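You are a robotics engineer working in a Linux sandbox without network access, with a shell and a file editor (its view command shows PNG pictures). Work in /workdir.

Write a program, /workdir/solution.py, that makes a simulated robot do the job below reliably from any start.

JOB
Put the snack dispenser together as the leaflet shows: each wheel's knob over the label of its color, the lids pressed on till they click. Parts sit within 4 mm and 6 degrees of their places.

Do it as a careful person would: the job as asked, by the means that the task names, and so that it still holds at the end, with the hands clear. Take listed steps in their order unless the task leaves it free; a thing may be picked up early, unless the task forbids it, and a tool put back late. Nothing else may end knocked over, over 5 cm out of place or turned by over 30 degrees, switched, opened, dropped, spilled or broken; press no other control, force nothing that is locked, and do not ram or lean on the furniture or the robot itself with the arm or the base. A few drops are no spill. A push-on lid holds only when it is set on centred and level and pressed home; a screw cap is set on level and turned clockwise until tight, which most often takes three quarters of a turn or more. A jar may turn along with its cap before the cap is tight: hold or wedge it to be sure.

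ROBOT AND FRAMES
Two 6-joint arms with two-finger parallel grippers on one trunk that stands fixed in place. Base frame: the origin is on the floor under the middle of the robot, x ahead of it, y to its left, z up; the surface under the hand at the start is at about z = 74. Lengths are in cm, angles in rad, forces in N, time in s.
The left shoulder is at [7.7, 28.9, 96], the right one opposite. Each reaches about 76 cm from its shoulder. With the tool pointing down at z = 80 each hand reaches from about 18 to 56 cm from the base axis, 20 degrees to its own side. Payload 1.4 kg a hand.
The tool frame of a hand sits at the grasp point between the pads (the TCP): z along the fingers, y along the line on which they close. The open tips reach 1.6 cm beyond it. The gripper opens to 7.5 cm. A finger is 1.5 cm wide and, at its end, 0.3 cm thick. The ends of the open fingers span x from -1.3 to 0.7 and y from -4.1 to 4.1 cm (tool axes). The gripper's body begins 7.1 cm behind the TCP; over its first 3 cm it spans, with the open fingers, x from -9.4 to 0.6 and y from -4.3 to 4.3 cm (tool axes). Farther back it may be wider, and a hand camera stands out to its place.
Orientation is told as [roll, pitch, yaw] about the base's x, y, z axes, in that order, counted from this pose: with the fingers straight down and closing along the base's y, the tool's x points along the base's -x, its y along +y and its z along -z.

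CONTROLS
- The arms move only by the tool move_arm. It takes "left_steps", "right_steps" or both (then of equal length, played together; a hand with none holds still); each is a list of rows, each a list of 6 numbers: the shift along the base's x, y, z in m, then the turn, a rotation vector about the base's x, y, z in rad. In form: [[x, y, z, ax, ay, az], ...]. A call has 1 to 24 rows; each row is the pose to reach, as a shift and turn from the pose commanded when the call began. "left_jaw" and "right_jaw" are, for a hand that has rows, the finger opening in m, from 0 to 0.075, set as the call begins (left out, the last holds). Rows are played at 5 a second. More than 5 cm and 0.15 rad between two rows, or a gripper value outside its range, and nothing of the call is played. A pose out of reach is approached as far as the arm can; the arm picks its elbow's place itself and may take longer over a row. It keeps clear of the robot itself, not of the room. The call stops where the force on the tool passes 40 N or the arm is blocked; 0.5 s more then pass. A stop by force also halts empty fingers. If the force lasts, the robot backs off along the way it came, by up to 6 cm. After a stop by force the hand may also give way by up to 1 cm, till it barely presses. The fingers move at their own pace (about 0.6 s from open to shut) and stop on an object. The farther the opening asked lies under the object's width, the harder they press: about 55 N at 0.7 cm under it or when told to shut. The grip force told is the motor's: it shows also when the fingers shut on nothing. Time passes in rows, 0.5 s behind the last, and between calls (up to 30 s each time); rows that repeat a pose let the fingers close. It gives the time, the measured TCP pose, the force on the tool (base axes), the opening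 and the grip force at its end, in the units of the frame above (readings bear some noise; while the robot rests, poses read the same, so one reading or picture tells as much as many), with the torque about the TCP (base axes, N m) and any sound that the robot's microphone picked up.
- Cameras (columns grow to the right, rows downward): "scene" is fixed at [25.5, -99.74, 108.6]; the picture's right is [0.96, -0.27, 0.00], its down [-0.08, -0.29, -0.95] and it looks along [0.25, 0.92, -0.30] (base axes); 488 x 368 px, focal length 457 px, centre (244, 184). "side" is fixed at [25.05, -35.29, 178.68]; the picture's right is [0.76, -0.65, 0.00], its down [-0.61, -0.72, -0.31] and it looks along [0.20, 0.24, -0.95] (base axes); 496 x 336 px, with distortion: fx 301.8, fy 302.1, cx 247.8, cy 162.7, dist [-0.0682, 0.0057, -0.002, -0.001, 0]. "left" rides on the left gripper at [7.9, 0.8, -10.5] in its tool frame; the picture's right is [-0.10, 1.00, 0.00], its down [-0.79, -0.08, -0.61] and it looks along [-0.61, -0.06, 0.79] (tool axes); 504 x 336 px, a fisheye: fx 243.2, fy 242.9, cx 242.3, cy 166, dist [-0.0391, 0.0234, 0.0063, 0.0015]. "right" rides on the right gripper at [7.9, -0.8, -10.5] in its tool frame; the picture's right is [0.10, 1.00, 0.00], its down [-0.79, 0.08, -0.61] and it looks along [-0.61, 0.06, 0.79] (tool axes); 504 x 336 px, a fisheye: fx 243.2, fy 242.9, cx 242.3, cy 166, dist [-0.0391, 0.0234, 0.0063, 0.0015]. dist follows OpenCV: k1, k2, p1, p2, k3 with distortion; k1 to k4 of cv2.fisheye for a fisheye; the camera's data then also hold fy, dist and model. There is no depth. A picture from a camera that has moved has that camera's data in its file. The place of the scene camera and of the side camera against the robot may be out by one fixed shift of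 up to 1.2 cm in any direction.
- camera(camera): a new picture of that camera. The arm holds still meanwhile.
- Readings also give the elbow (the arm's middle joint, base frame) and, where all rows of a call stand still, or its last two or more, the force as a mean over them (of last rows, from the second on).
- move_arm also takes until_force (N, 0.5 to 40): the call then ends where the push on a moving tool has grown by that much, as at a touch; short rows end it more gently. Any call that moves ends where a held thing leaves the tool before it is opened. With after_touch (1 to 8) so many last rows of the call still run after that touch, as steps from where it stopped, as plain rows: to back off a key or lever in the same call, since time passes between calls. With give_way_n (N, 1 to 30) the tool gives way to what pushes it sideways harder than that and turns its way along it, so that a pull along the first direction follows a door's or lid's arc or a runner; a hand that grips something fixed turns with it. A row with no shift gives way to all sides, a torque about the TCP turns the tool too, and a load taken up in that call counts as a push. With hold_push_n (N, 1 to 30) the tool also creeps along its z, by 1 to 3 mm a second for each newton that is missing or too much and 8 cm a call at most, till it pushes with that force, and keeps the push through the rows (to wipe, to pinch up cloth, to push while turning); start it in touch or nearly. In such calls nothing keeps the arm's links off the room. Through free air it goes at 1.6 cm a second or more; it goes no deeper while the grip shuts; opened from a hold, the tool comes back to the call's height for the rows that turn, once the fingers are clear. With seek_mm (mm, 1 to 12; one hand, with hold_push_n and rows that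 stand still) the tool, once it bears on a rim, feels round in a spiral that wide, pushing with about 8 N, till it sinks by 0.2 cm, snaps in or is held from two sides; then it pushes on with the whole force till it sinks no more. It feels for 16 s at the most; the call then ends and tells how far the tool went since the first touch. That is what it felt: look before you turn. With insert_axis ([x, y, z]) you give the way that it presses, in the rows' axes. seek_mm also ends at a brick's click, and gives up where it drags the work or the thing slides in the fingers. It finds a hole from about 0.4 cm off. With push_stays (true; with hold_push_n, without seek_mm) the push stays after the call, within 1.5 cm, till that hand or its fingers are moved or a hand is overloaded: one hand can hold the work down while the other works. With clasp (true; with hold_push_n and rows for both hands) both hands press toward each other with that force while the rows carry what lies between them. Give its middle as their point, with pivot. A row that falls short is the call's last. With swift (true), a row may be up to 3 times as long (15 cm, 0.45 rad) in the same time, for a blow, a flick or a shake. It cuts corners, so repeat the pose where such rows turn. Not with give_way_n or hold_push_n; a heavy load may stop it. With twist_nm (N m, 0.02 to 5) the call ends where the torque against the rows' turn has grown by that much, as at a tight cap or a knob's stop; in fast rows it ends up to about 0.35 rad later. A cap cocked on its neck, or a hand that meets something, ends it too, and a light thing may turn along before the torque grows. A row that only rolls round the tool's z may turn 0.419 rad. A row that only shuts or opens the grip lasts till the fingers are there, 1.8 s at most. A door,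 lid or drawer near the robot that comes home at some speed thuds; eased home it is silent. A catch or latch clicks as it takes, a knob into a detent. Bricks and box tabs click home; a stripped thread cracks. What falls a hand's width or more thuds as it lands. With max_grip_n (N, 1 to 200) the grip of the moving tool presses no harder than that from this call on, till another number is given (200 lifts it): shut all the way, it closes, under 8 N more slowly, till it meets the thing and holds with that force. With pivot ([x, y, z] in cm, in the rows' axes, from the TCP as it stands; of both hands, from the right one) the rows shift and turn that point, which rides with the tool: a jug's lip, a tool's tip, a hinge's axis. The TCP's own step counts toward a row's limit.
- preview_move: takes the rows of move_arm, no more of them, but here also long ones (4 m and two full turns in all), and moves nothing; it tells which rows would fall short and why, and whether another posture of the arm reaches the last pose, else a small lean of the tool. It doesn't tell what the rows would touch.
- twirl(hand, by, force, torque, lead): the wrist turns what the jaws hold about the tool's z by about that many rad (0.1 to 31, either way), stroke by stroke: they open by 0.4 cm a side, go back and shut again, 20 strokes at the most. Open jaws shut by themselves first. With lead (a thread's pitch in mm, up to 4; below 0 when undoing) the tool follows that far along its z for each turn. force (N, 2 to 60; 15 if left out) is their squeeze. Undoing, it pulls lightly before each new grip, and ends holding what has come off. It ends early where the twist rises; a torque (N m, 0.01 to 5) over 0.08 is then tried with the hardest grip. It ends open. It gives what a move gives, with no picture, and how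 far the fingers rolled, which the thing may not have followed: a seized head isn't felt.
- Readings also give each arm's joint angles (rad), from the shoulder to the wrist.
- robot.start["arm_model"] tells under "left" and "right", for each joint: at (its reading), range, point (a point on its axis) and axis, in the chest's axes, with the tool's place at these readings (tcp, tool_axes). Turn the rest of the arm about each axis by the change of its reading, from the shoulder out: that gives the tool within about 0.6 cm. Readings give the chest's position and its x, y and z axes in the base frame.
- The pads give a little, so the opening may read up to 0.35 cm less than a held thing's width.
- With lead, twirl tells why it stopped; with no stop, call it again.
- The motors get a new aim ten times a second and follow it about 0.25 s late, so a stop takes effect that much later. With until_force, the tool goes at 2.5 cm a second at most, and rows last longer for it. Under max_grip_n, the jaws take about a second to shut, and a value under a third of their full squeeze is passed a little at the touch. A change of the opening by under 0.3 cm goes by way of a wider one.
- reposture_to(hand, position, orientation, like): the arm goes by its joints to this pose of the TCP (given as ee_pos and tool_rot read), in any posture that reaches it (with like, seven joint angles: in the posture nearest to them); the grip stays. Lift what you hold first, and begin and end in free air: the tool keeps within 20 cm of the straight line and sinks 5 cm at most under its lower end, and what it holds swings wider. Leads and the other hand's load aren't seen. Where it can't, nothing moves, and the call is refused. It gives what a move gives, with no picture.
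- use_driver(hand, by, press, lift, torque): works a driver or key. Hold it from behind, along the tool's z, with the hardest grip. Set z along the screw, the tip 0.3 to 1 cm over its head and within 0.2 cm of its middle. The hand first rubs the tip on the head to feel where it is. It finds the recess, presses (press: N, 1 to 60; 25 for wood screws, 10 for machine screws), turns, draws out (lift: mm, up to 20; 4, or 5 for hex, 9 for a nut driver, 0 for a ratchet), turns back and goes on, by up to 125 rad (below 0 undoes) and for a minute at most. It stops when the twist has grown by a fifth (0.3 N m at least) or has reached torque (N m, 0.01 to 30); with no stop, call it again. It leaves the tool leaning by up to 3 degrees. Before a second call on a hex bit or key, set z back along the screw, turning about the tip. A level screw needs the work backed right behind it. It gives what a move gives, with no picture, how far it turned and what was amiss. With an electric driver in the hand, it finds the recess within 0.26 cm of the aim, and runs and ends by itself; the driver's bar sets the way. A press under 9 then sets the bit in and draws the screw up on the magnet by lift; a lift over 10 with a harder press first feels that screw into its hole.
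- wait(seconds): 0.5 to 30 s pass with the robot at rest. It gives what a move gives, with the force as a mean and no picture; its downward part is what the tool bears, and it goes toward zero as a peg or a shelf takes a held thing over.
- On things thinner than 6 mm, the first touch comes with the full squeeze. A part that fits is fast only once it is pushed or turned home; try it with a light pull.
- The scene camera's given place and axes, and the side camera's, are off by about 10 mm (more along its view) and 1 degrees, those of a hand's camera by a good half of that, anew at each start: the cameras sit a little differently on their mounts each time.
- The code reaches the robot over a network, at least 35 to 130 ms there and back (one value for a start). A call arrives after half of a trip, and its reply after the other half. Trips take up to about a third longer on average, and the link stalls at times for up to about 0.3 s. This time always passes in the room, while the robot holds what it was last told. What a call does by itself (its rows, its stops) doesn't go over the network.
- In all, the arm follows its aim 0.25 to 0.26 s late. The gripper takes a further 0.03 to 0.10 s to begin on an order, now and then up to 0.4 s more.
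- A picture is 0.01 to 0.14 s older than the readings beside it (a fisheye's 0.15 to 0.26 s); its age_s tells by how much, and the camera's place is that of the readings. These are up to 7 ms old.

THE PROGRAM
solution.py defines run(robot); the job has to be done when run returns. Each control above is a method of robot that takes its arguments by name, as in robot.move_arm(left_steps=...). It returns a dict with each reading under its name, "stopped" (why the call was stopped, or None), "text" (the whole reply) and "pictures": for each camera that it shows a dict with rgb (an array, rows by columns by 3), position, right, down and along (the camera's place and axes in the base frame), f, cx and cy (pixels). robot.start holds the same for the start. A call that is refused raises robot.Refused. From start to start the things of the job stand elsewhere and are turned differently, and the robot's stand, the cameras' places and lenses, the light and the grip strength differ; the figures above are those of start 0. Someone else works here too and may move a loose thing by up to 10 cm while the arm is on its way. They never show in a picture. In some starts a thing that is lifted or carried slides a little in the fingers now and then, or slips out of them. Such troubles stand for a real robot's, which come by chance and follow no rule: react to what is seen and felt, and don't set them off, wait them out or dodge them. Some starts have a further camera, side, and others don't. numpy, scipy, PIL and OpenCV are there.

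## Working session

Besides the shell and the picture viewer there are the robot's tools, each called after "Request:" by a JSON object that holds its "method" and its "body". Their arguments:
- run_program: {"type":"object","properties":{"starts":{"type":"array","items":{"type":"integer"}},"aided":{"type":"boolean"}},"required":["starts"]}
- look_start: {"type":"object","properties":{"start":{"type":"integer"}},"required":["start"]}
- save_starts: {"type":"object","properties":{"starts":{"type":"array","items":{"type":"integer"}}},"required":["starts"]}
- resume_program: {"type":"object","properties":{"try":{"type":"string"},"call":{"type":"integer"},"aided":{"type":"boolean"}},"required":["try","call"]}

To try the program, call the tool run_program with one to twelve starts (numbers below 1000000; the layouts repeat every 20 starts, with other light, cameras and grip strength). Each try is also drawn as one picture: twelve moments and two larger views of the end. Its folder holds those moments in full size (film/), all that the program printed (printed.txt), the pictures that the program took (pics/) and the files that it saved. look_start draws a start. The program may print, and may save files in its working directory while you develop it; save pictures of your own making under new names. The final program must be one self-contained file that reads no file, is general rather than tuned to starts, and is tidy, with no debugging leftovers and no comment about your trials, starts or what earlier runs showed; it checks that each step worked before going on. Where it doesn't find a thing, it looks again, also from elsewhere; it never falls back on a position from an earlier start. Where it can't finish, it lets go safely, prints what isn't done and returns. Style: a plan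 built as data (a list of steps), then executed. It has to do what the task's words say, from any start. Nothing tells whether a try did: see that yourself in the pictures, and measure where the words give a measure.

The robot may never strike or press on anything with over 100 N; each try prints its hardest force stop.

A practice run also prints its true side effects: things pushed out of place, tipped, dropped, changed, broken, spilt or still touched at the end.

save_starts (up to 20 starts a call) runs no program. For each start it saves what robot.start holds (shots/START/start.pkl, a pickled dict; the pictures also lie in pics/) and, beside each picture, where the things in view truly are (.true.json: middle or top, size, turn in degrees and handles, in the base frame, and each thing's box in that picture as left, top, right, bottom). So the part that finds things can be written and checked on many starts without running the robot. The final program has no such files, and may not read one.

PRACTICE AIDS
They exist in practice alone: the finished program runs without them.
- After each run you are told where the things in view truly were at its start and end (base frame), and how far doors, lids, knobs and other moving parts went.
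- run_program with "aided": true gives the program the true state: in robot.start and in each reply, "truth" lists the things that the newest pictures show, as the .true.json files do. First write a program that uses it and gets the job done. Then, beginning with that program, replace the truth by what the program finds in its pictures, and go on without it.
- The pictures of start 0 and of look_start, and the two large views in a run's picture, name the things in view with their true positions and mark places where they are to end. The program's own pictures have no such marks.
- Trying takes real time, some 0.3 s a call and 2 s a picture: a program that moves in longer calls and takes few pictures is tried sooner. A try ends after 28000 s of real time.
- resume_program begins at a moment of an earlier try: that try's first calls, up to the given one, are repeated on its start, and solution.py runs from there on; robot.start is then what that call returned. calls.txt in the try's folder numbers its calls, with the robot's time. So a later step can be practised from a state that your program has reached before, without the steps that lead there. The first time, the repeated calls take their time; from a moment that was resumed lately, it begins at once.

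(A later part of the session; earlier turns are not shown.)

View /workdir/v/all_scene0.png

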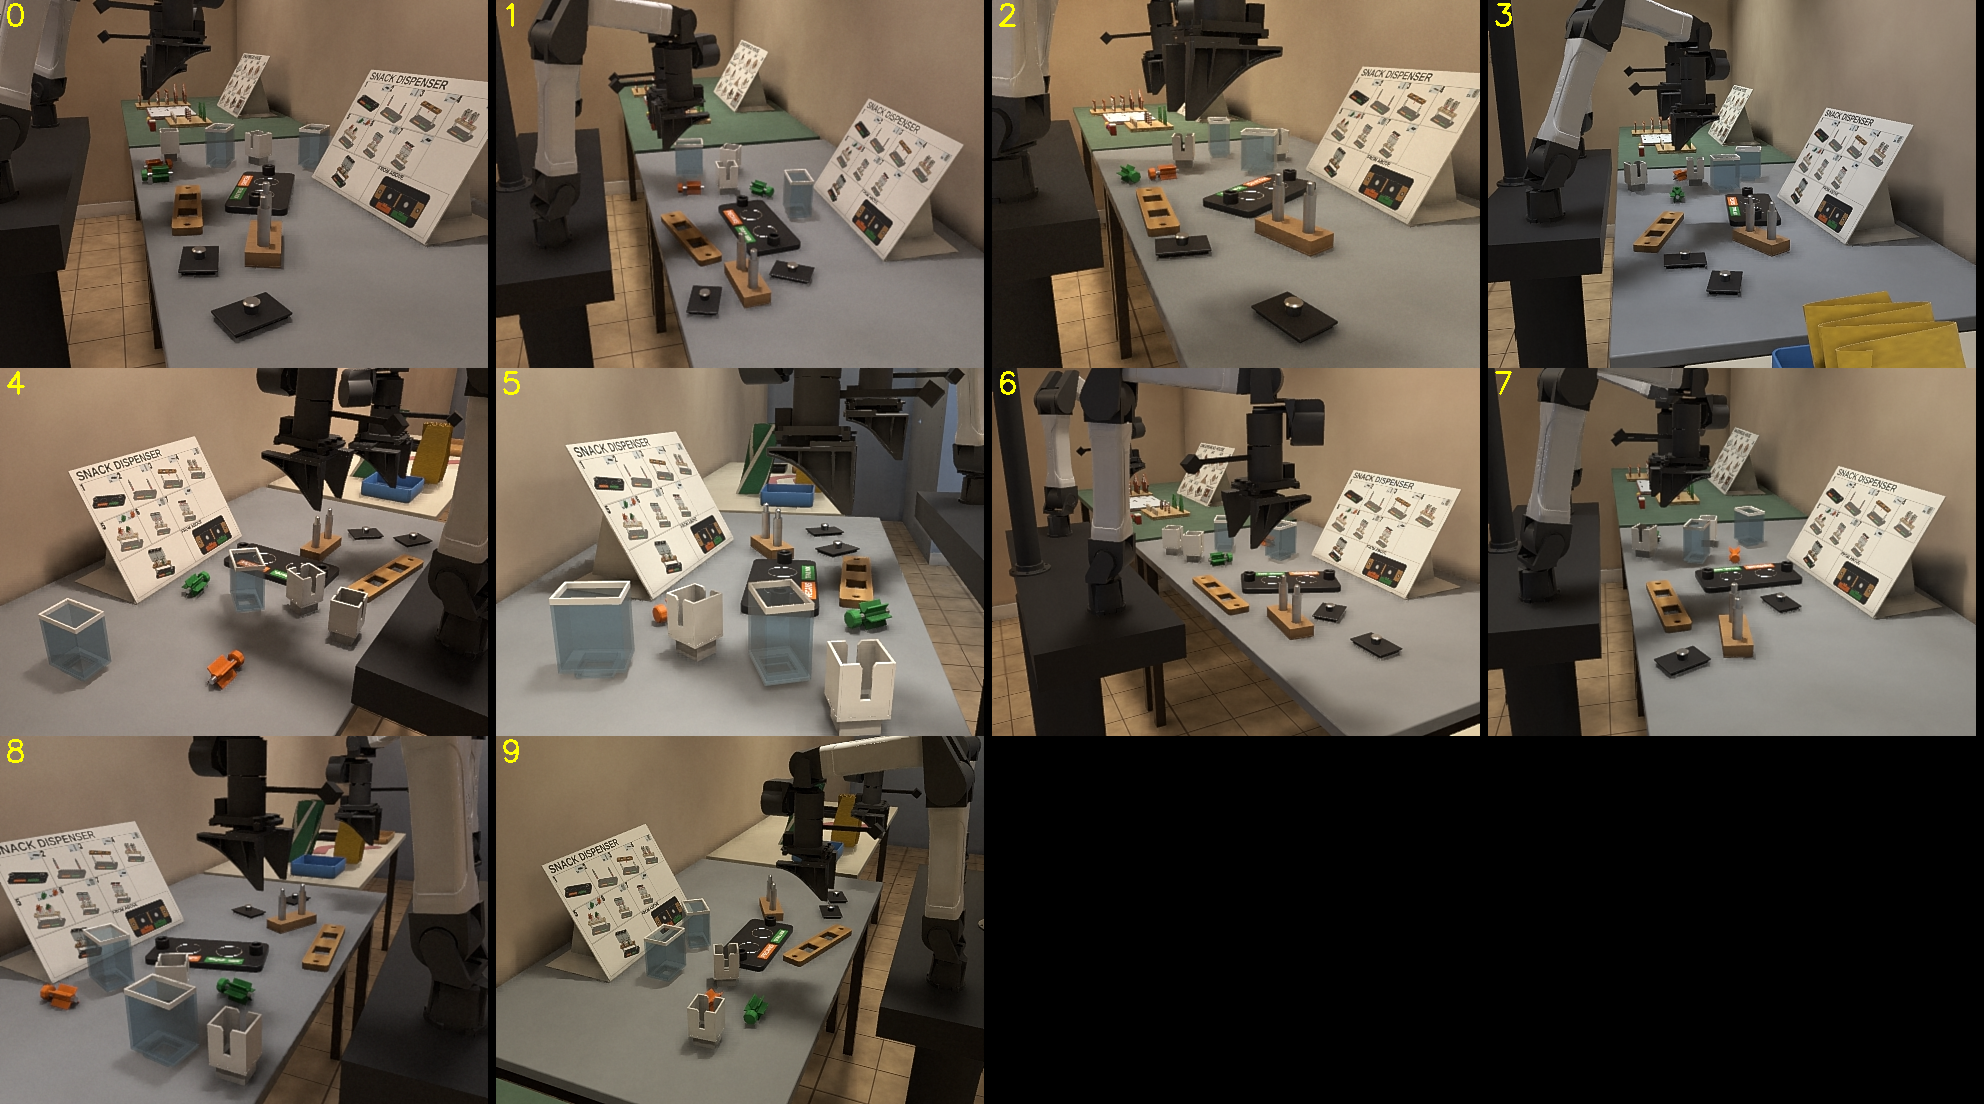

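```bash
cd /workdir; cat > km.py <<'E'
import pickle,numpy as np
from scipy.spatial.transform import Rotation as Rot
np.set_printoptions(precision=3,suppress=True,linewidth=160)
for s in [0,1,5,9]:
  d=pickle.load(open(f'shots/{s}/start.pkl','rb'))
  print(s,d['chest position'],d['chest axes'],d['left_ee_pos'],d['right_ee_pos'])
  for c,p in d['pictures'].items(): print('  ',c,p['rgb'].shape,p['f'],p.get('fy'),p['cx'],p['cy'],p.get('dist'),p['position'])
  for h in ['left','right']:
    m=d['arm_model'][h]
    P=np.array(m['point']);A=np.array(m['axis']);at=np.array(m['at'])
    # go to the zero pose
    q=np.array([0,0,0,np.pi/2,0,np.pi/2,0])
    R=np.eye(3);t=np.zeros(3);out=[]
    for i in range(7):
        out.append((R@P[i]+t,R@A[i]))
        if i==2: continue
        Ri=Rot.from_rotvec(A[i]/np.linalg.norm(A[i])*(q[i]-at[i])).as_matrix()
        t=t+R@(P[i]-Ri@P[i]);R=R@Ri
    if s<2:
      for o in out: print(h,o)
    print(h,R@np.array(m['tcp'])+t,(R@np.array(m['tool_axes']).T).T.ravel())
    p=d['pictures'][h]; Rt=Rot.from_euler('xyz',d[h+'_tool_rot']).as_matrix()@np.diag([-1,1,-1])
    print('   cam',Rt.T@(p['position']-d[h+'_ee_pos']),Rt.T@p['right'],Rt.T@p['along'])
E
python3 km.py
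python3 -c "
import pickle
for s in range(20):
  d=pickle.load(open(f'shots/{s}/start.pkl','rb'))
  print(s,[(c,p['rgb'].shape[:2],p['f'],p.get('model')) for c,p in d['pictures'].items()],d['left_ee_pos'],d['right_ee_pos'])
"
```

```text
0 [0.01, 0.0, 96.0] [[1.0, -0.0004, 0.0], [0.0004, 1.0, 0.0], [0.0, 0.0, 1.0]] [31.32, 11.52, 96.01] [31.04, -12.59, 100.96]
   scene (368, 488, 3) 457.4 None 244.0 184.0 None [ 25.5  -99.74 108.6 ]
   right (336, 504, 3) 243.2 242.9 242.3 166.0 [-0.039  0.023  0.006  0.002] [ 23.05 -13.44 111.41]
   left (336, 504, 3) 243.2 242.9 242.3 166.0 [-0.039  0.023  0.006  0.002] [ 23.42  12.48 106.4 ]
   side (336, 496, 3) 301.8 302.1 247.8 162.7 [-0.068  0.006 -0.002 -0.001  0.   ] [ 25.05 -35.29 178.68]
left (array([ 6.  , 30.  , -4.09]), array([ 0.,  0., -1.]))
left (array([ 7.998, 30.001,  0.   ]), array([-0.,  1.,  0.]))
left (array([ 7.998, 30.001,  0.   ]), array([0., 0., 0.]))
left (array([ 8.   , 29.993, 26.396]), array([-0.,  1., -0.]))
left (array([32.501, 30.004, 32.405]), array([-0.,  1.,  0.]))
left (array([39.901, 30.   , 36.356]), array([-0., -0.,  1.]))
left (array([43.431, 30.002, 32.402]), array([-1., -0., -0.]))
left [56.539 29.997 28.003] [-0. -0. -1. -0.  1.  0.  1.  0.  0.]
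   cam [  7.907   0.811 -10.398] [-0.098  0.995 -0.   ] [-0.611 -0.06   0.789]
right (array([  6.  , -30.  ,  -4.09]), array([0., 0., 1.]))
right (array([  8.   , -29.992,   0.   ]), array([0., 1., 0.]))
right (array([  8.   , -29.992,   0.   ]), array([0., 0., 0.]))
right (array([  7.999, -29.993,  26.401]), array([0., 1., 0.]))
right (array([ 32.497, -29.999,  32.4  ]), array([0., 1., 0.]))
right (array([ 39.896, -30.   ,  36.358]), array([ 0., -0., -1.]))
right (array([ 43.428, -30.002,  32.407]), array([ 1., -0.,  0.]))
right [ 56.528 -30.005  28.004] [ 0.  0. -1.  0.  1.  0.  1. -0.  0.]
   cam [  7.918  -0.708 -10.515] [0.096 0.995 0.001] [-0.611  0.058  0.789]
1 [-0.01, -0.0, 95.98] [[1.0, -0.0004, 0.0], [0.0004, 1.0, 0.0], [0.0, 0.0, 1.0]] [31.03, 11.94, 95.93] [29.59, -15.45, 99.86]
   scene (368, 488, 3) 505.5 None 244.0 184.0 None [  16.71 -120.75  134.71]
   right (336, 504, 3) 243.2 242.9 242.3 166.0 [-0.039  0.023  0.006  0.002] [ 21.69 -16.31 110.37]
   left (336, 504, 3) 243.2 242.9 242.3 166.0 [-0.039  0.023  0.006  0.002] [ 23.22  12.78 106.43]
   side (336, 496, 3) 289.8 290.1 247.8 162.7 [-0.068  0.006 -0.002 -0.001  0.   ] [ 30.42 -10.49 179.13]
left (array([ 6.  , 30.  , -4.09]), array([ 0.,  0., -1.]))
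left (array([ 8.001, 30.003,  0.   ]), array([0., 1., 0.]))
left (array([ 8.001, 30.003,  0.   ]), array([0., 0., 0.]))
left (array([ 7.999, 29.993, 26.399]), array([0., 1., 0.]))
left (array([32.501, 29.996, 32.399]), array([0., 1., 0.]))
left (array([39.898, 30.004, 36.35 ]), array([ 0., -0.,  1.]))
left (array([43.431, 30.003, 32.4  ]), array([-1.,  0., -0.]))
left [56.527 30.002 27.995] [ 0.  0. -1. -0.  1.  0.  1. -0.  0.]
   cam [  7.91    0.764 -10.431] [-0.097  0.995  0.   ] [-0.611 -0.059  0.789]
right (array([  6.  , -30.  ,  -4.09]), array([0., 0., 1.]))
right (array([  7.995, -29.997,   0.   ]), array([0., 1., 0.]))
right (array([  7.995, -29.997,   0.   ]), array([0., 0., 0.]))
right (array([  7.997, -29.997,  26.404]), array([ 0.,  1., -0.]))
right (array([ 32.501, -29.997,  32.404]), array([ 0.,  1., -0.]))
right (array([ 39.9  , -29.999,  36.35 ]), array([ 0., -0., -1.]))
right (array([ 43.431, -29.997,  32.411]), array([ 1., -0.,  0.]))
right [ 56.532 -30.006  28.004] [ 0.  0. -1.  0.  1.  0.  1. -0.  0.]
   cam [  7.903  -0.784 -10.514] [ 0.098  0.995 -0.   ] [-0.61  0.06  0.79]
5 [-0.01, -0.0, 96.02] [[1.0, -0.0004, 0.0], [0.0004, 1.0, 0.0], [0.0, 0.0, 1.0]] [35.96, 23.01, 95.89] [26.54, -7.02, 99.47]
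   scene (368, 488, 3) 496.5 None 244.0 184.0 None [ 37.5   86.91 107.84]
   right (336, 504, 3) 243.2 242.9 242.3 166.0 [-0.039  0.023  0.006  0.002] [ 18.52  -7.87 109.93]
   left (336, 504, 3) 243.2 242.9 242.3 166.0 [-0.039  0.023  0.006  0.002] [ 28.    23.76 106.28]
   side (336, 496, 3) 343.9 344.3 247.8 162.7 [-0.068  0.006 -0.002 -0.001  0.   ] [ 55.42   8.82 182.44]
left [56.532 30.    27.995] [ 0.  0. -1. -0.  1. -0.  1.  0.  0.]
   cam [  7.912   0.762 -10.426] [-0.098  0.995  0.001] [-0.61  -0.061  0.79 ]
right [ 56.533 -29.989  28.007] [ 0.  0. -1. -0.  1. -0.  1.  0.  0.]
   cam [  7.951  -0.789 -10.518] [0.097 0.995 0.001] [-0.61   0.059  0.79 ]
9 [0.01, 0.01, 96.0] [[1.0, -0.0004, 0.0], [0.0004, 1.0, 0.0], [0.0, 0.0, 1.0]] [30.64, 24.97, 99.46] [28.9, -41.57, 95.67]
   scene (368, 488, 3) 505.5 None 244.0 184.0 None [ 11.22 120.83 136.45]
   right (336, 504, 3) 243.2 242.9 242.3 166.0 [-0.039  0.023  0.006  0.002] [ 21.06 -42.23 106.21]
   left (336, 504, 3) 243.2 242.9 242.3 166.0 [-0.039  0.023  0.006  0.002] [ 22.7   25.87 109.84]
   side (336, 496, 3) 384.0 384.5 247.8 162.7 [-0.068  0.006 -0.002 -0.001  0.   ] [ 28.55  31.33 180.74]
left [56.532 29.999 27.995] [ 0. -0. -1. -0.  1.  0.  1.  0.  0.]
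   cam [  7.892   0.787 -10.425] [-0.097  0.995  0.   ] [-0.61 -0.06  0.79]
right [ 56.534 -29.995  28.013] [ 0. -0. -1.  0.  1. -0.  1.  0.  0.]
   cam [  7.879  -0.752 -10.505] [0.096 0.995 0.001] [-0.61   0.058  0.79 ]
0 [('scene', (368, 488), 457.4, None), ('right', (336, 504), 243.2, 'fisheye'), ('left', (336, 504), 243.2, 'fisheye'), ('side', (336, 496), 301.8, 'radial')] [31.32, 11.52, 96.01] [31.04, -12.59, 100.96]
1 [('scene', (368, 488), 505.5, None), ('right', (336, 504), 243.2, 'fisheye'), ('left', (336, 504), 243.2, 'fisheye'), ('side', (336, 496), 289.8, 'radial')] [31.03, 11.94, 95.93] [29.59, -15.45, 99.86]
2 [('scene', (368, 488), 464.7, None), ('right', (336, 504), 243.2, 'fisheye'), ('left', (336, 504), 243.2, 'fisheye'), ('side', (336, 496), 345.6, 'radial')] [35.27, 17.67, 96.02] [26.01, -45.98, 99.12]
3 [('scene', (368, 488), 505.5, None), ('right', (336, 504), 243.2, 'fisheye'), ('left', (336, 504), 243.2, 'fisheye'), ('side', (336, 496), 290.6, 'radial')] [31.93, 23.41, 99.13] [32.37, -8.69, 96.01]
4 [('scene', (368, 488), 457.8, None), ('right', (336, 504), 243.2, 'fisheye'), ('left', (336, 504), 243.2, 'fisheye'), ('side', (336, 496), 385.1, 'radial')] [29.26, 26.52, 102.36] [27.09, -3.41, 98.85]
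5 [('scene', (368, 488), 496.5, None), ('right', (336, 504), 243.2, 'fisheye'), ('left', (336, 504), 243.2, 'fisheye'), ('side', (336, 496), 343.9, 'radial')] [35.96, 23.01, 95.89] [26.54, -7.02, 99.47]
6 [('scene', (368, 488), 505.5, None), ('right', (336, 504), 243.2, 'fisheye'), ('left', (336, 504), 243.2, 'fisheye'), ('side', (336, 496), 432.6, 'radial')] [26.29, 45.92, 96.01] [25.69, -46.24, 101.25]
7 [('scene', (368, 488), 505.5, None), ('right', (336, 504), 243.2, 'fisheye'), ('left', (336, 504), 243.2, 'fisheye'), ('side', (336, 496), 303.4, 'radial')] [30.62, 13.63, 95.98] [30.44, -13.64, 99.68]
8 [('scene', (368, 488), 449.7, None), ('right', (336, 504), 243.2, 'fisheye'), ('left', (336, 504), 243.2, 'fisheye'), ('side', (336, 496), 248.5, 'radial')] [32.93, 21.96, 99.23] [29.15, -41.17, 95.73]
9 [('scene', (368, 488), 505.5, None), ('right', (336, 504), 243.2, 'fisheye'), ('left', (336, 504), 243.2, 'fisheye'), ('side', (336, 496), 384.0, 'radial')] [30.64, 24.97, 99.46] [28.9, -41.57, 95.67]
10 [('scene', (368, 488), 451.7, None), ('right', (336, 504), 243.2, 'fisheye'), ('left', (336, 504), 243.2, 'fisheye'), ('side', (336, 496), 331.0, 'radial')] [32.1, 23.01, 96.01] [26.84, -5.47, 96.01]
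11 [('scene', (368, 488), 399.9, None), ('right', (336, 504), 243.2, 'fisheye'), ('left', (336, 504), 243.2, 'fisheye'), ('side', (336, 496), 432.6, 'radial')] [27.68, 44.01, 95.87] [29.31, -16.02, 102.0]
12 [('scene', (368, 488), 505.5, None), ('right', (336, 504), 243.2, 'fisheye'), ('left', (336, 504), 243.2, 'fisheye'), ('side', (336, 496), 314.1, 'radial')] [33.74, 20.67, 98.41] [32.08, -9.31, 95.98]
13 [('scene', (368, 488), 505.5, None), ('right', (336, 504), 243.2, 'fisheye'), ('left', (336, 504), 243.2, 'fisheye'), ('side', (336, 496), 432.6, 'radial')] [30.76, 12.88, 96.01] [32.52, -8.07, 96.03]
14 [('scene', (368, 488), 505.5, None), ('right', (336, 504), 243.2, 'fisheye'), ('left', (336, 504), 243.2, 'fisheye'), ('side', (336, 496), 305.7, 'radial')] [31.44, 11.68, 96.0] [26.55, -45.33, 100.16]
15 [('scene', (368, 488), 419.4, None), ('right', (336, 504), 243.2, 'fisheye'), ('left', (336, 504), 243.2, 'fisheye'), ('side', (336, 496), 357.4, 'radial')] [33.84, 20.74, 96.0] [26.5, -7.24, 100.08]
16 [('scene', (368, 488), 458.3, None), ('right', (336, 504), 243.2, 'fisheye'), ('left', (336, 504), 243.2, 'fisheye'), ('side', (336, 496), 432.6, 'radial')] [35.7, 17.31, 95.98] [34.53, -19.06, 96.01]
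17 [('scene', (368, 488), 485.0, None), ('right', (336, 504), 243.2, 'fisheye'), ('left', (336, 504), 243.2, 'fisheye'), ('side', (336, 496), 429.4, 'radial')] [26.63, 6.0, 98.43] [33.51, -20.81, 95.91]
18 [('scene', (368, 488), 505.5, None), ('right', (336, 504), 243.2, 'fisheye'), ('left', (336, 504), 243.2, 'fisheye'), ('side', (336, 496), 291.5, 'radial')] [28.12, 57.18, 95.91] [28.72, -42.18, 98.08]
19 [('scene', (368, 488), 445.4, None), ('right', (336, 504), 243.2, 'fisheye'), ('left', (336, 504), 243.2, 'fisheye'), ('side', (336, 496), 351.9, 'radial')] [27.78, 18.72, 102.49] [26.63, -6.37, 96.0]
```

Request:
{"method": "look_start", "body": {"start": 5}}

```text
time_s: 0.0
left_ee_pos: [35.96, 23.01, 95.89]
left_tool_rot: [0.005, -0.005, -0.005]
left_contact_force: [-0.8, 0.6, -0.3]
left_moment: [0.01, -0.04, 0.03]
left_width: 7.5
left_finger_force: 0.0
left_joint angles: [0.202, 0.298, 0.0, 1.564, 1.276, 1.576, 0.199]
left_elbow: [15.58, 28.0, 121.21]
right_ee_pos: [26.54, -7.02, 99.47]
right_tool_rot: [0.002, -0.007, 0.005]
right_contact_force: [-1.3, -0.2, 0.4]
right_moment: [0.01, 0.0, -0.02]
right_width: 7.5
right_finger_force: 0.1
right_joint angles: [0.747, 0.255, 0.0, 1.478, 1.403, 1.574, 0.742]
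right_elbow: [12.31, -24.1, 121.6]
chest position: [-0.01, -0.0, 96.02]
chest axes: [[1.0, -0.0004, 0.0], [0.0004, 1.0, 0.0], [0.0, 0.0, 1.0]]
pictures: runs/002_start5/pics/000_scene.png, runs/002_start5/pics/000_right.png, runs/002_start5/pics/000_left.png, runs/002_start5/pics/000_side.png
```

View /workdir/runs/002_start5/pics/000_scene.png

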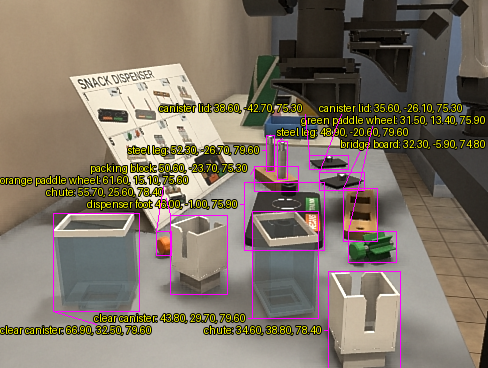

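```bash
cd /workdir; python3 -c "
import cv2
im=cv2.imread('shots/5/pics/000_scene.png'); cv2.imwrite('v/a.png',cv2.resize(im[50:368,30:440],None,fx=3.5,fy=3.5,interpolation=cv2.INTER_CUBIC))
"
```

```text
(no output)
```

View /workdir/v/a.png

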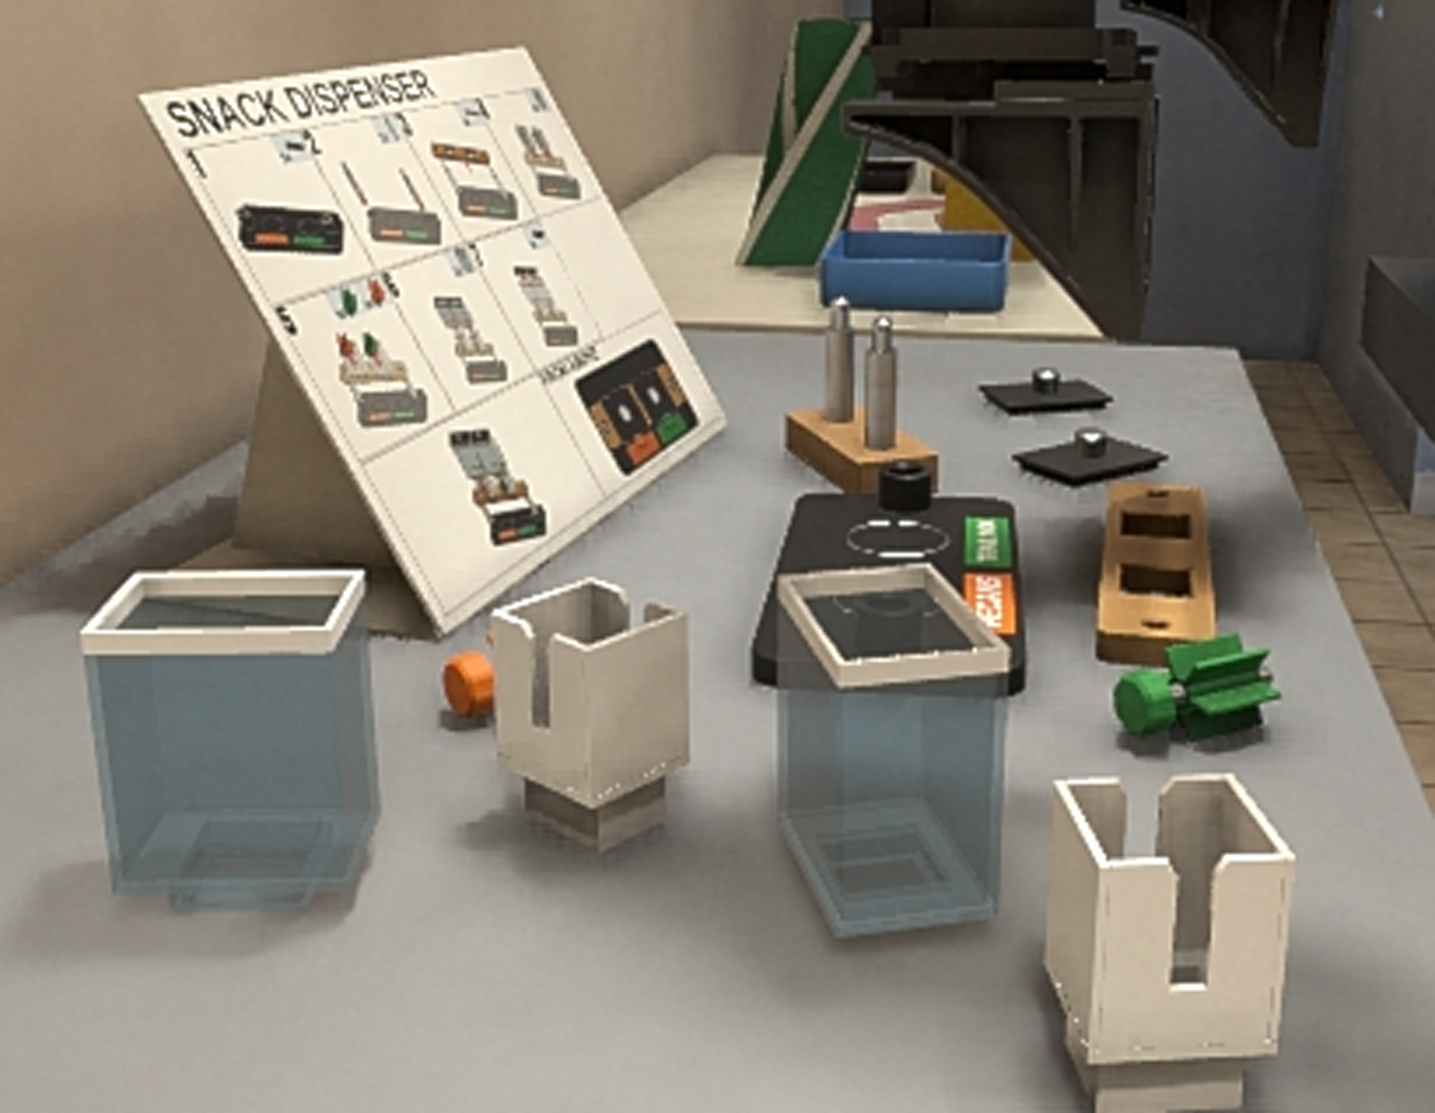

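```bash
mkdir -p /workdir/dev && cd /workdir/dev && cat > base0.py <<'E'
import numpy as np, cv2, pickle, time
from scipy.spatial.transform import Rotation as Rot
np.set_printoptions(precision=2,suppress=True,linewidth=170)
DOWN=np.diag([-1.,1,-1])
SIDE={'left':1.,'right':-1.}
def rot(v): return cv2.Rodrigues(np.asarray(v,float))[0]
def rotvec(R): return Rot.from_matrix(R).as_rotvec()
def rx(a): return rot([a,0,0])
def ry(a): return rot([0,a,0])
def rz(a): return rot([0,0,a])
def pose(R=None,p=(0,0,0)):
    T=np.eye(4)
    if R is not None: T[:3,:3]=R
    T[:3,3]=p; return T
def inv(T): return pose(T[:3,:3].T,-T[:3,:3].T@T[:3,3])
TOOL=np.array([[0,0,1.],[0,1,0],[-1,0,0]])
FORE=np.hypot(24.5,6); KINK=np.arctan2(24.5,6)
def fk(hand,q):
    # q: yaw, shoulder, elbow bend, wrist pitch, wrist yaw, roll (own convention)
    R=rz(q[0]); p=np.array([6,30*SIDE[hand],96.])+R@[2,0,0]
    R=R@ry(q[1]); p=p+R@[0,0,26.4]
    R=R@ry(q[2]); p=p+R@[24.5,0,6]
    R=R@ry(q[3]); p=p+R@[7.4,0,0]
    R=R@rz(q[4])@rx(q[5]); p=p+R@[16.63,0,-4.4]
    return pose(R@TOOL,p)
def own_q(hand,j):
    s=SIDE[hand]
    return np.array([-s*j[0],j[1],j[3]-np.pi/2,j[4],s*(j[5]-np.pi/2),-s*j[6]])
LO=np.array([-2.5,-1.53,0.24-np.pi/2,-1.535,-1.535,-2.059]); HI=np.array([2.5,2.05,3.05-np.pi/2,1.535,1.535,2.059])
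def ik(hand,T):
    R=T[:3,:3]@TOOL.T; w=T[:3,3]-R@[16.63,0,-4.4]-[6,30*SIDE[hand],96.]
    q0=np.arctan2(w[1],w[0]); R=rz(-q0)@R
    q4=np.arcsin(np.clip(R[1,0],-1,1)); ph=np.arctan2(-R[2,0],R[0,0]); q5=np.arctan2(-R[1,2],R[1,1])
    r=np.hypot(w[0],w[1])-2-7.4*np.cos(ph); h=w[2]+7.4*np.sin(ph); d=np.hypot(r,h)
    c=(d*d-26.4**2-FORE**2)/(2*26.4*FORE)
    if abs(c)>1: return None
    b=np.arccos(c); q1=np.arctan2(r,h)-np.arctan2(FORE*np.sin(b),26.4+FORE*np.cos(b)); q2=b-KINK
    q=np.array([q0,q1,q2,ph-q1-q2,q4,q5])
    if (q<LO).any() or (q>HI).any(): return None
    return q
def tool_pose(p,az,tilt,roll=0.):
    return pose(rz(az)@ry(-tilt)@DOWN@rz(roll),p)
def read_pose(r,h): return pose(Rot.from_euler('xyz',r[h+'_tool_rot']).as_matrix()@DOWN,r[h+'_ee_pos'])
class Arm:
    def __init__(s,robot):
        s.robot=robot; s.r=robot.start; s.cmd={h:read_pose(s.r,h) for h in SIDE}; s.log=[]
    def meas(s,h): return read_pose(s.r,h)
    def play(s,h,poses,jaw=None,**kw):
        for i in range(0,len(poses),24):
            c=s.cmd[h]; part=poses[i:i+24]
            rows=[list(map(float,np.r_[(T[:3,3]-c[:3,3])/100,rotvec(T[:3,:3]@c[:3,:3].T)])) for T in part]
            a={h+'_steps':rows}
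            if jaw is not None: a[h+'_jaw']=jaw/100
            s.r=s.robot.move_arm(**a,**kw); s.cmd[h]=part[-1]
            if s.r['stopped']: print('STOP',s.r['stopped']); return s.r
        return s.r
    def goto(s,h,T,jaw=None,hold=0,**kw):
        qa=ik(h,s.cmd[h]); qb=ik(h,T)
        if qb is None: print('unreachable',T[:3,3]); return None
        if qa is None: qa=own_q(h,s.r[h+'_joint angles'])
        n=1
        while True:
            P=[s.cmd[h]]+[fk(h,qa+(qb-qa)*(i+1)/n) for i in range(n)]
            if all(np.linalg.norm(a[:3,3]-b[:3,3])<4 and np.linalg.norm(rotvec(a[:3,:3].T@b[:3,:3]))<.13 for a,b in zip(P,P[1:])): break
            n+=1
        return s.play(h,P[1:]+[T]*hold,jaw,**kw)
    def line(s,h,T,step=2.,jaw=None,hold=0,**kw):
        c=s.cmd[h]; d=T[:3,3]-c[:3,3]; v=rotvec(T[:3,:3]@c[:3,:3].T)
        n=int(max(1,np.ceil(np.linalg.norm(d)/step),np.ceil(np.linalg.norm(v)/.12)))
        return s.play(h,[pose(rot(v*(i+1)/n)@c[:3,:3],c[:3,3]+d*(i+1)/n) for i in range(n)]+[T]*hold,jaw,**kw)
    def snap(s,cam,tag=''):
        r=s.robot.camera(camera=cam)
        s.log.append(dict(tag=tag,cam=cam,pic=r['pictures'][cam],r={k:v for k,v in s.r.items() if k not in('pictures',)},truth=r.get('truth'),cmd={h:s.cmd[h].copy() for h in SIDE}))
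        return r
    def err(s,h,T=None):
        m=s.meas(h); T=s.cmd[h] if T is None else T
        return np.r_[m[:3,3]-T[:3,3],np.degrees(rotvec(m[:3,:3]@T[:3,:3].T))]
    def save(s): pickle.dump(s.log,open('log.pkl','wb'))
def view_pose(h,target,dist,elev,az=None,up=0.3):
    # tool pose whose camera sees target 'up' rad above picture centre, from elevation elev
    target=np.array(target,float)
    if az is None: az=np.arctan2(target[1]-30*SIDE[h],target[0]-6)
    d=np.array([np.cos(az)*np.cos(elev),np.sin(az)*np.cos(elev),-np.sin(elev)])
    tilt=np.pi/2-elev+up-np.radians(37.7)
    T=tool_pose([0,0,0],az,tilt); T[:3,3]=target-dist*d-T[:3,:3]@[7.9,.8*SIDE[h],-10.5]
    return T
E
cat > ex1.py <<'E'
def run(robot):
    A=Arm(robot); D=np.radians
    print(robot.start['truth'])
    for h in SIDE: print(h,fk(h,own_q(h,A.r[h+'_joint angles']))-A.meas(h), ik(h,A.meas(h))-own_q(h,A.r[h+'_joint angles']))
    t0=time.time()
    r=A.goto('left',tool_pose([25,45,103],0.3,D(20))); print(r['text'],r.keys(),r['pictures'].keys(),time.time()-t0)
    print(A.err('left'))
    for tgt,dist,el in [((74,0,90),30,15),((74,0,92),22,15),((72,0,84),22,30),((72,-12,84),20,30),((74,-12,92),20,15)]:
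        T=view_pose('right',tgt,dist,D(el),up=.25); print(T[:3,3],ik('right',T))
        t0=time.time(); r=A.goto('right',T); print(time.time()-t0,A.err('right'),A.r['right_contact_force'],A.r['time_s'])
        r=A.snap('right'); print(time.time()-t0)
    print(r['text'],r.keys())
    A.save()
E
cat base0.py ex1.py > ../solution.py; python3 -c "
exec(open('base0.py').read())
D=np.radians
for tgt,dist,el in [((74,0,90),30,15),((74,0,92),22,15),((72,0,84),22,30),((72,-12,84),20,30),((74,-12,92),20,15)]:
        T=view_pose('right',tgt,dist,D(el),up=.25); print(T[:3,3],ik('right',T))
"
```

```text
[59.18 -5.66 97.44] [ 0.43  0.61 -0.3   0.36 -0.01  0.01]
[66.25 -2.54 97.37] None
[65.8  -1.94 91.29] None
[ 67.24 -12.47  90.29] None
[ 67.82 -12.81  96.85] [ 0.27  0.92 -0.81  0.56 -0.01  0.01]
```

Request:
{"method": "run_program", "body": {"starts": [3], "aided": true}}

```text
start 3: the program ran to its end; ended at 6 s after 8 calls; force stops 0; side effects: none; picture: runs/003_start3/film.png
truly, at the start (base frame, cm): dispenser foot middle [53.8, 3.4, 75.9], turned -98.0 degrees; bridge board middle [28.4, -9.5, 74.8], turned -110.0 degrees; steel leg middle [47.9, -19.1, 79.6], turned -62.0 degrees; chute middle [43.1, 36.6, 78.4], turned 174.0 degrees; orange paddle wheel middle [39.5, 45.2, 75.6], turned 132.0 degrees; clear canister middle [51.0, 26.4, 79.6], turned 1.0 degrees; steel leg middle [51.2, -25.3, 79.6], turned -62.0 degrees; chute middle [23.7, 33.5, 78.4], turned 22.0 degrees; green paddle wheel middle [35.2, 19.0, 75.9], turned 176.0 degrees; clear canister middle [61.8, 39.5, 79.6], turned -18.0 degrees; canister lid middle [37.8, -40.8, 75.3], turned 74.0 degrees; canister lid middle [31.8, -29.0, 75.3], turned 176.0 degrees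; packing block middle [49.5, -22.2, 75.3], turned -62.0 degrees; leaflet middle [75.9, -4.9, 87.3], turned -86.0 degrees
truly, at the end (base frame, cm): dispenser foot middle [53.8, 3.4, 75.9], turned -98.0 degrees; bridge board middle [28.4, -9.5, 74.8], turned -110.0 degrees; steel leg middle [47.9, -19.1, 79.6], turned -62.0 degrees; chute middle [43.1, 36.6, 78.4], turned 174.0 degrees; orange paddle wheel middle [39.5, 45.2, 75.6], turned 132.0 degrees; clear canister middle [51.0, 26.4, 79.6], turned 1.0 degrees; steel leg middle [51.2, -25.3, 79.6], turned -62.0 degrees; chute middle [23.7, 33.5, 78.4], turned 22.0 degrees; green paddle wheel middle [35.2, 19.0, 75.9], turned 176.0 degrees; clear canister middle [61.8, 39.5, 79.6], turned -18.0 degrees; canister lid middle [37.8, -40.8, 75.3], turned 74.0 degrees; canister lid middle [31.8, -29.0, 75.3], turned 176.0 degrees; leaflet middle [75.9, -4.9, 87.3], turned -86.0 degrees; packing block middle [49.5, -22.2, 75.3], turned -62.0 degrees
tre': [75.9, -4.9, 87.3], 'size': [42.0, 19.3, 26.5], 'yaw': -86.0, 'tilt': 0, 'foot_top_z': [74.0, 100.5]}]
left [[-0.    0.   -0.   -0.03]
 [ 0.   -0.    0.    0.05]
 [ 0.    0.    0.   -0.01]
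 [ 0.    0.    0.    0.  ]] [-0.  0. -0.  0. -0. -0.]
right [[ 0.    0.    0.    0.05]
 [ 0.    0.   -0.   -0.02]
 [-0.   -0.    0.   -0.01]
 [ 0.    0.    0.    0.  ]] [ 0. -0.  0. -0.  0. -0.]
time_s: 2.0
left_ee_pos: [24.81, 45.08, 102.98]
left_tool_rot: [0.007, -0.344, 0.302]
left_contact_force: [1.8, 0.0, 1.6]
left_moment: [0.05, 0.03, 0.08]
left_width: 7.49
left_finger_force: 0.1
left_joint angles: [-0.695, -0.241, 0.0, 1.833, 1.227, 1.449, -0.37]
left_elbow: [2.7, 27.31, 121.6]
right_ee_pos: [32.37, -8.67, 96.01]
right_tool_rot: [-0.002, -0.007, 0.004]
right_contact_force: [0.4, 1.8, 0.7]
right_moment: [0.0, 0.01, -0.01]
right_width: 7.49
right_finger_force: 0.1
right_joint angles: [0.609, 0.393, 0.0, 1.431, 1.312, 1.576, 0.604]
right_elbow: [15.92, -23.11, 120.39]
left joints allow a turn about the tool's z of: [1.745, -2.618]
chest position: [0.0, -0.0, 96.0]
chest axes: [[1.0, 0.0, 0.0], [0.0, 1.0, 0.0], [0.0, 0.0, 1.0]] dict_keys(['stopped', 'text', 'time_s', 'left_ee_pos', 'left_tool_rot', 'left_contact_force', 'left_moment', 'left_width', 'left_finger_force', 'left_joint angles', 'left_elbow', 'right_ee_pos', 'right_tool_rot', 'right_contact_force', 'right_moment', 'right_width', 'right_finger_force', 'right_joint angles', 'right_elbow', "left joints allow a turn about the tool's z of", 'chest position', 'chest axes', 'truth', 'pictures']) dict_keys([]) 1.4703569412231445
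[-0.19  0.08 -0.02  0.27  0.39  0.25]
[59.18 -5.66 97.44] [ 0.43  0.61 -0.3   0.36 -0.01  0.01]
1.5347850322723389 [-0.21 -0.1   0.09 -0.01  0.12 -0.16] [0.9, -0.6, 2.2] 4.1
3.5224857330322266
[66.25 -2.54 97.37] None
unreachable [66.25 -2.54 97.37]
0.0001552104949951172 [-0.21 -0.1   0.09 -0.01  0.12 -0.16] [0.9, -0.6, 2.2] 4.1
0.5965633392333984
[65.8  -1.94 91.29] None
unreachable [65.8  -1.94 91.29]
0.00016021728515625 [-0.21 -0.1   0.09 -0.01  0.12 -0.16] [0.9, -0.6, 2.2] 4.1
0.7922768592834473
[ 67.24 -12.47  90.29] None
unreachable [ 67.24 -12.47  90.29]
0.00014829635620117188 [-0.21 -0.1   0.09 -0.01  0.12 -0.16] [0.9, -0.6, 2.2] 4.1
0.5873675346374512
[ 67.82 -12.81  96.85] [ 0.27  0.92 -0.81  0.56 -0.01  0.01]
0.7011525630950928 [-0.04 -0.01  0.22  0.08 -0.57  0.09] [-10.4, -2.8, -2.5] 5.5
1.4227330684661865
taken dict_keys(['stopped', 'text', 'taken', 'truth', 'pictures'])
```

```bash
cd /workdir; ls -R runs/003_start3; cat runs/003_start3/calls.txt | cut -c1-300; python3 -c "
import cv2,glob,numpy as np
f=sorted(glob.glob('runs/003_start3/pics/*right.png'));print(f)
ims=[cv2.resize(cv2.imread(x)[::-1,::-1][100:,60:460],None,fx=3.5,fy=3.5,interpolation=cv2.INTER_CUBIC) for x in (f[1],f[-1])]
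cv2.imwrite('v/a.png',np.vstack(ims))
"
```

```text
runs/003_start3:
calls.txt
film
film.png
log.pkl
pics
printed.txt
solution.py

runs/003_start3/film:
00_0s.png
01_0s.png
02_0s.png
03_6s.png
04_6s.png
05_6s.png
06_6s.png
07_6s.png
08_6s.png
09_6s.png
10_6s.png
11_6s.png

runs/003_start3/pics:
000_left.json
000_left.png
000_right.json
000_right.png
000_scene.json
000_scene.png
000_side.json
000_side.png
003_right.json
003_right.png
004_right.json
004_right.png
005_right.json
005_right.png
006_right.json
006_right.png
009_right.json
009_right.png
1 2.0 s move_arm
2 4.1 s move_arm
3 4.2 s camera
4 4.2 s camera
5 4.3 s camera
6 4.3 s camera
7 5.5 s move_arm
8 5.6 s camera
['runs/003_start3/pics/000_right.png', 'runs/003_start3/pics/003_right.png', 'runs/003_start3/pics/004_right.png', 'runs/003_start3/pics/005_right.png', 'runs/003_start3/pics/006_right.png', 'runs/003_start3/pics/009_right.png']
```

View /workdir/v/a.png

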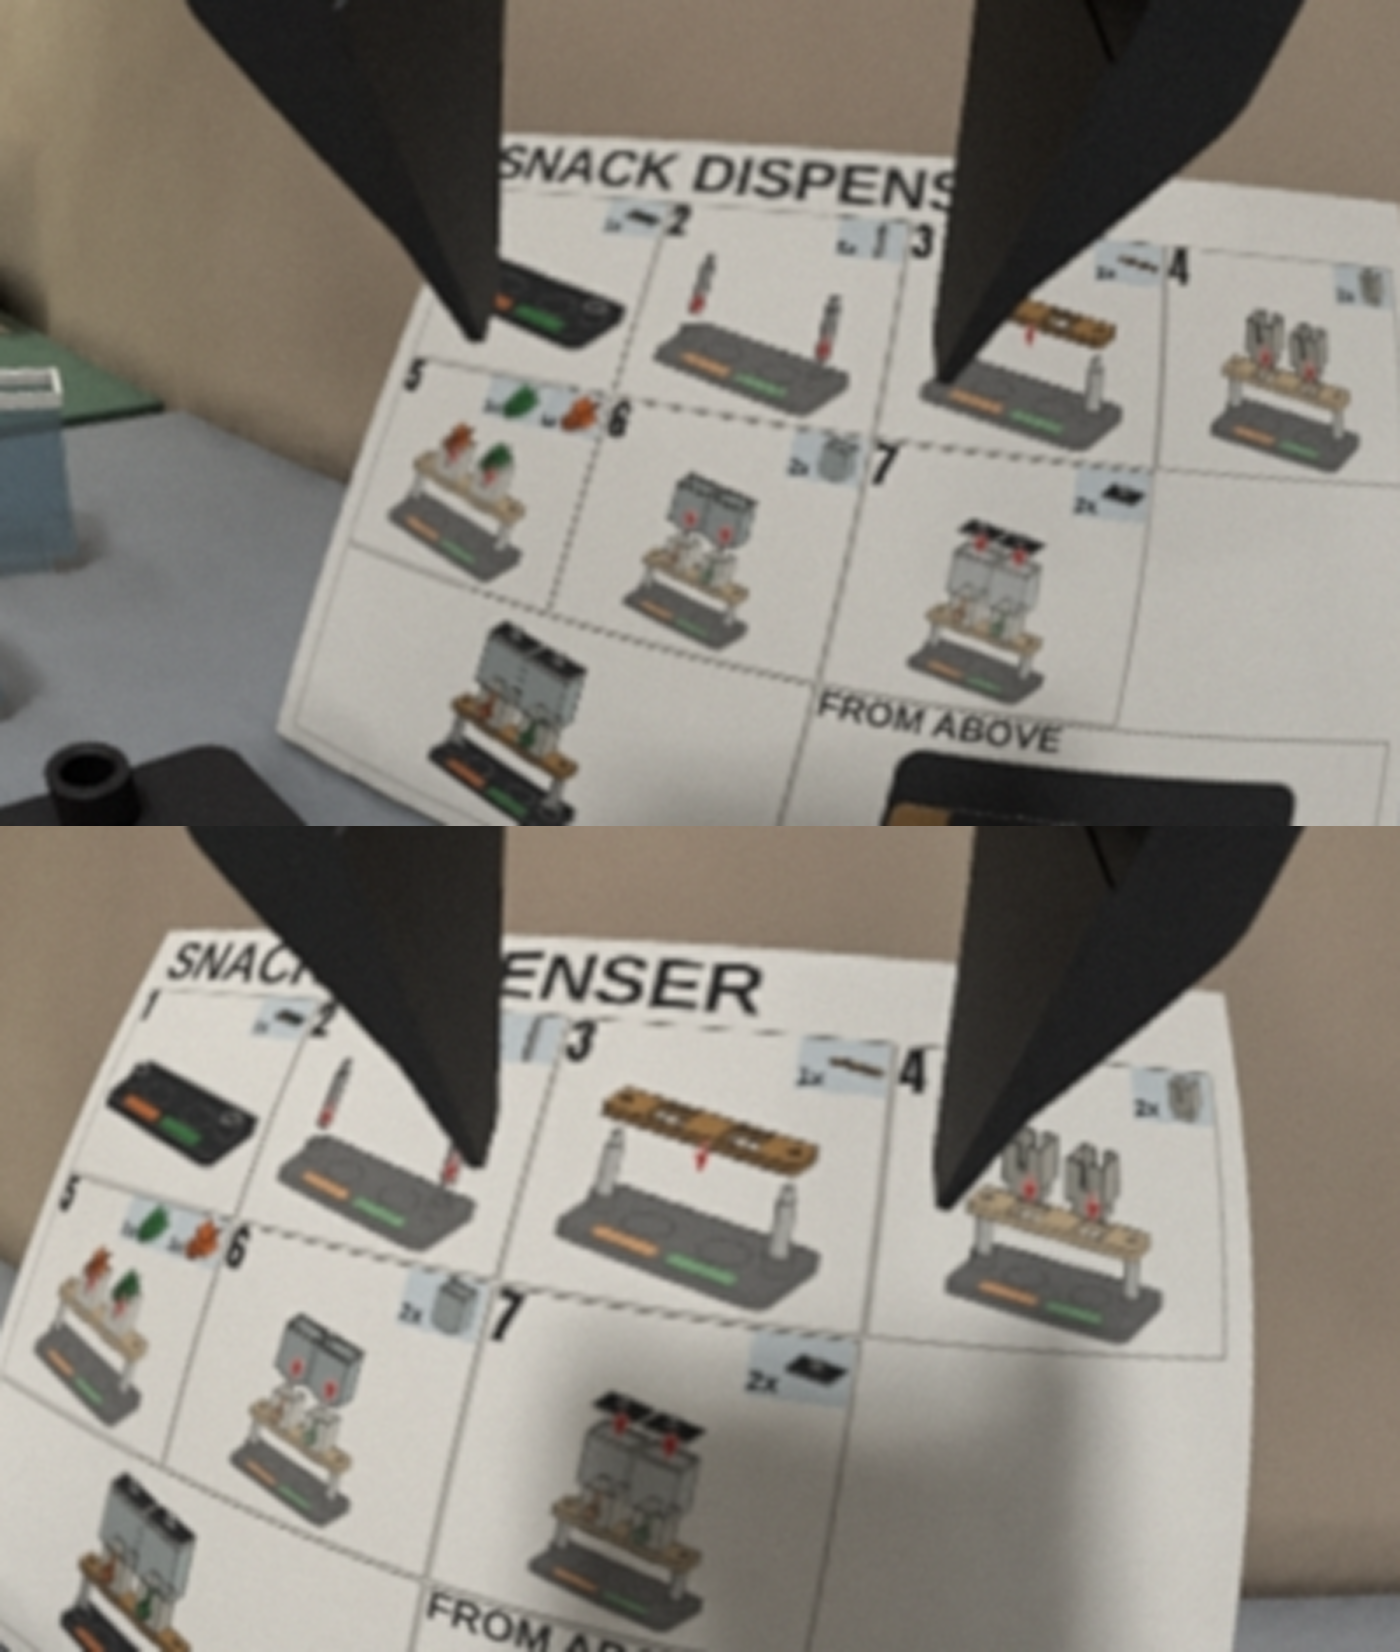

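```bash
cd /workdir/dev && cat > ex2.py <<'E'
def run(robot):
    A=Arm(robot); D=np.radians
    things=robot.start['truth']; A.log.append(dict(tag='truth',truth=things,start={k:v for k,v in robot.start.items()}))
    park={h:tool_pose([20,50*SIDE[h],104],SIDE[h]*0.9,D(15)) for h in SIDE}
    for h in SIDE: A.goto(h,park[h])
    for h in SIDE:
        for w in (0,2,4,6,7.5):
            A.play(h,[A.cmd[h]]*4,jaw=w); A.snap(h,'jaw')
        for t in things:
            c=np.array(t['centre']); n=t['name']
            if n in('leaflet','steel leg') or 'candy' in n: continue
            if c[1]*SIDE[h]<0 and n not in('dispenser foot','bridge board'): continue
            az0=np.arctan2(c[1]-30*SIDE[h],c[0]-6)
            if n=='packing block': c[2]=79
            for el,daz,dist,up in [(75,0,17,.5),(50,0,17,.3),(35,.6,18,.3),(35,-.6,18,.3),(60,.9,17,.3),(60,-.9,17,.3)]:
                for k in range(12):
                    T=view_pose(h,c,dist+k*1.5,D(el),az0+daz,up=up)
                    if T[2,3]>88.5 and (T@[7.9,0,-10.5,1])[2]>89.5 and ik(h,T) is not None and T[0,3]<66: break
                else: continue
                A.goto(h,T); A.snap(h,n); print(len(A.log)-1,h,n,el,daz,dist+k*1.5,A.err(h),A.r[h+'_contact_force'])
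        A.goto(h,park[h])
    A.save()
E
cat base0.py ex2.py > ../solution.py
```

```text
(no output)
```

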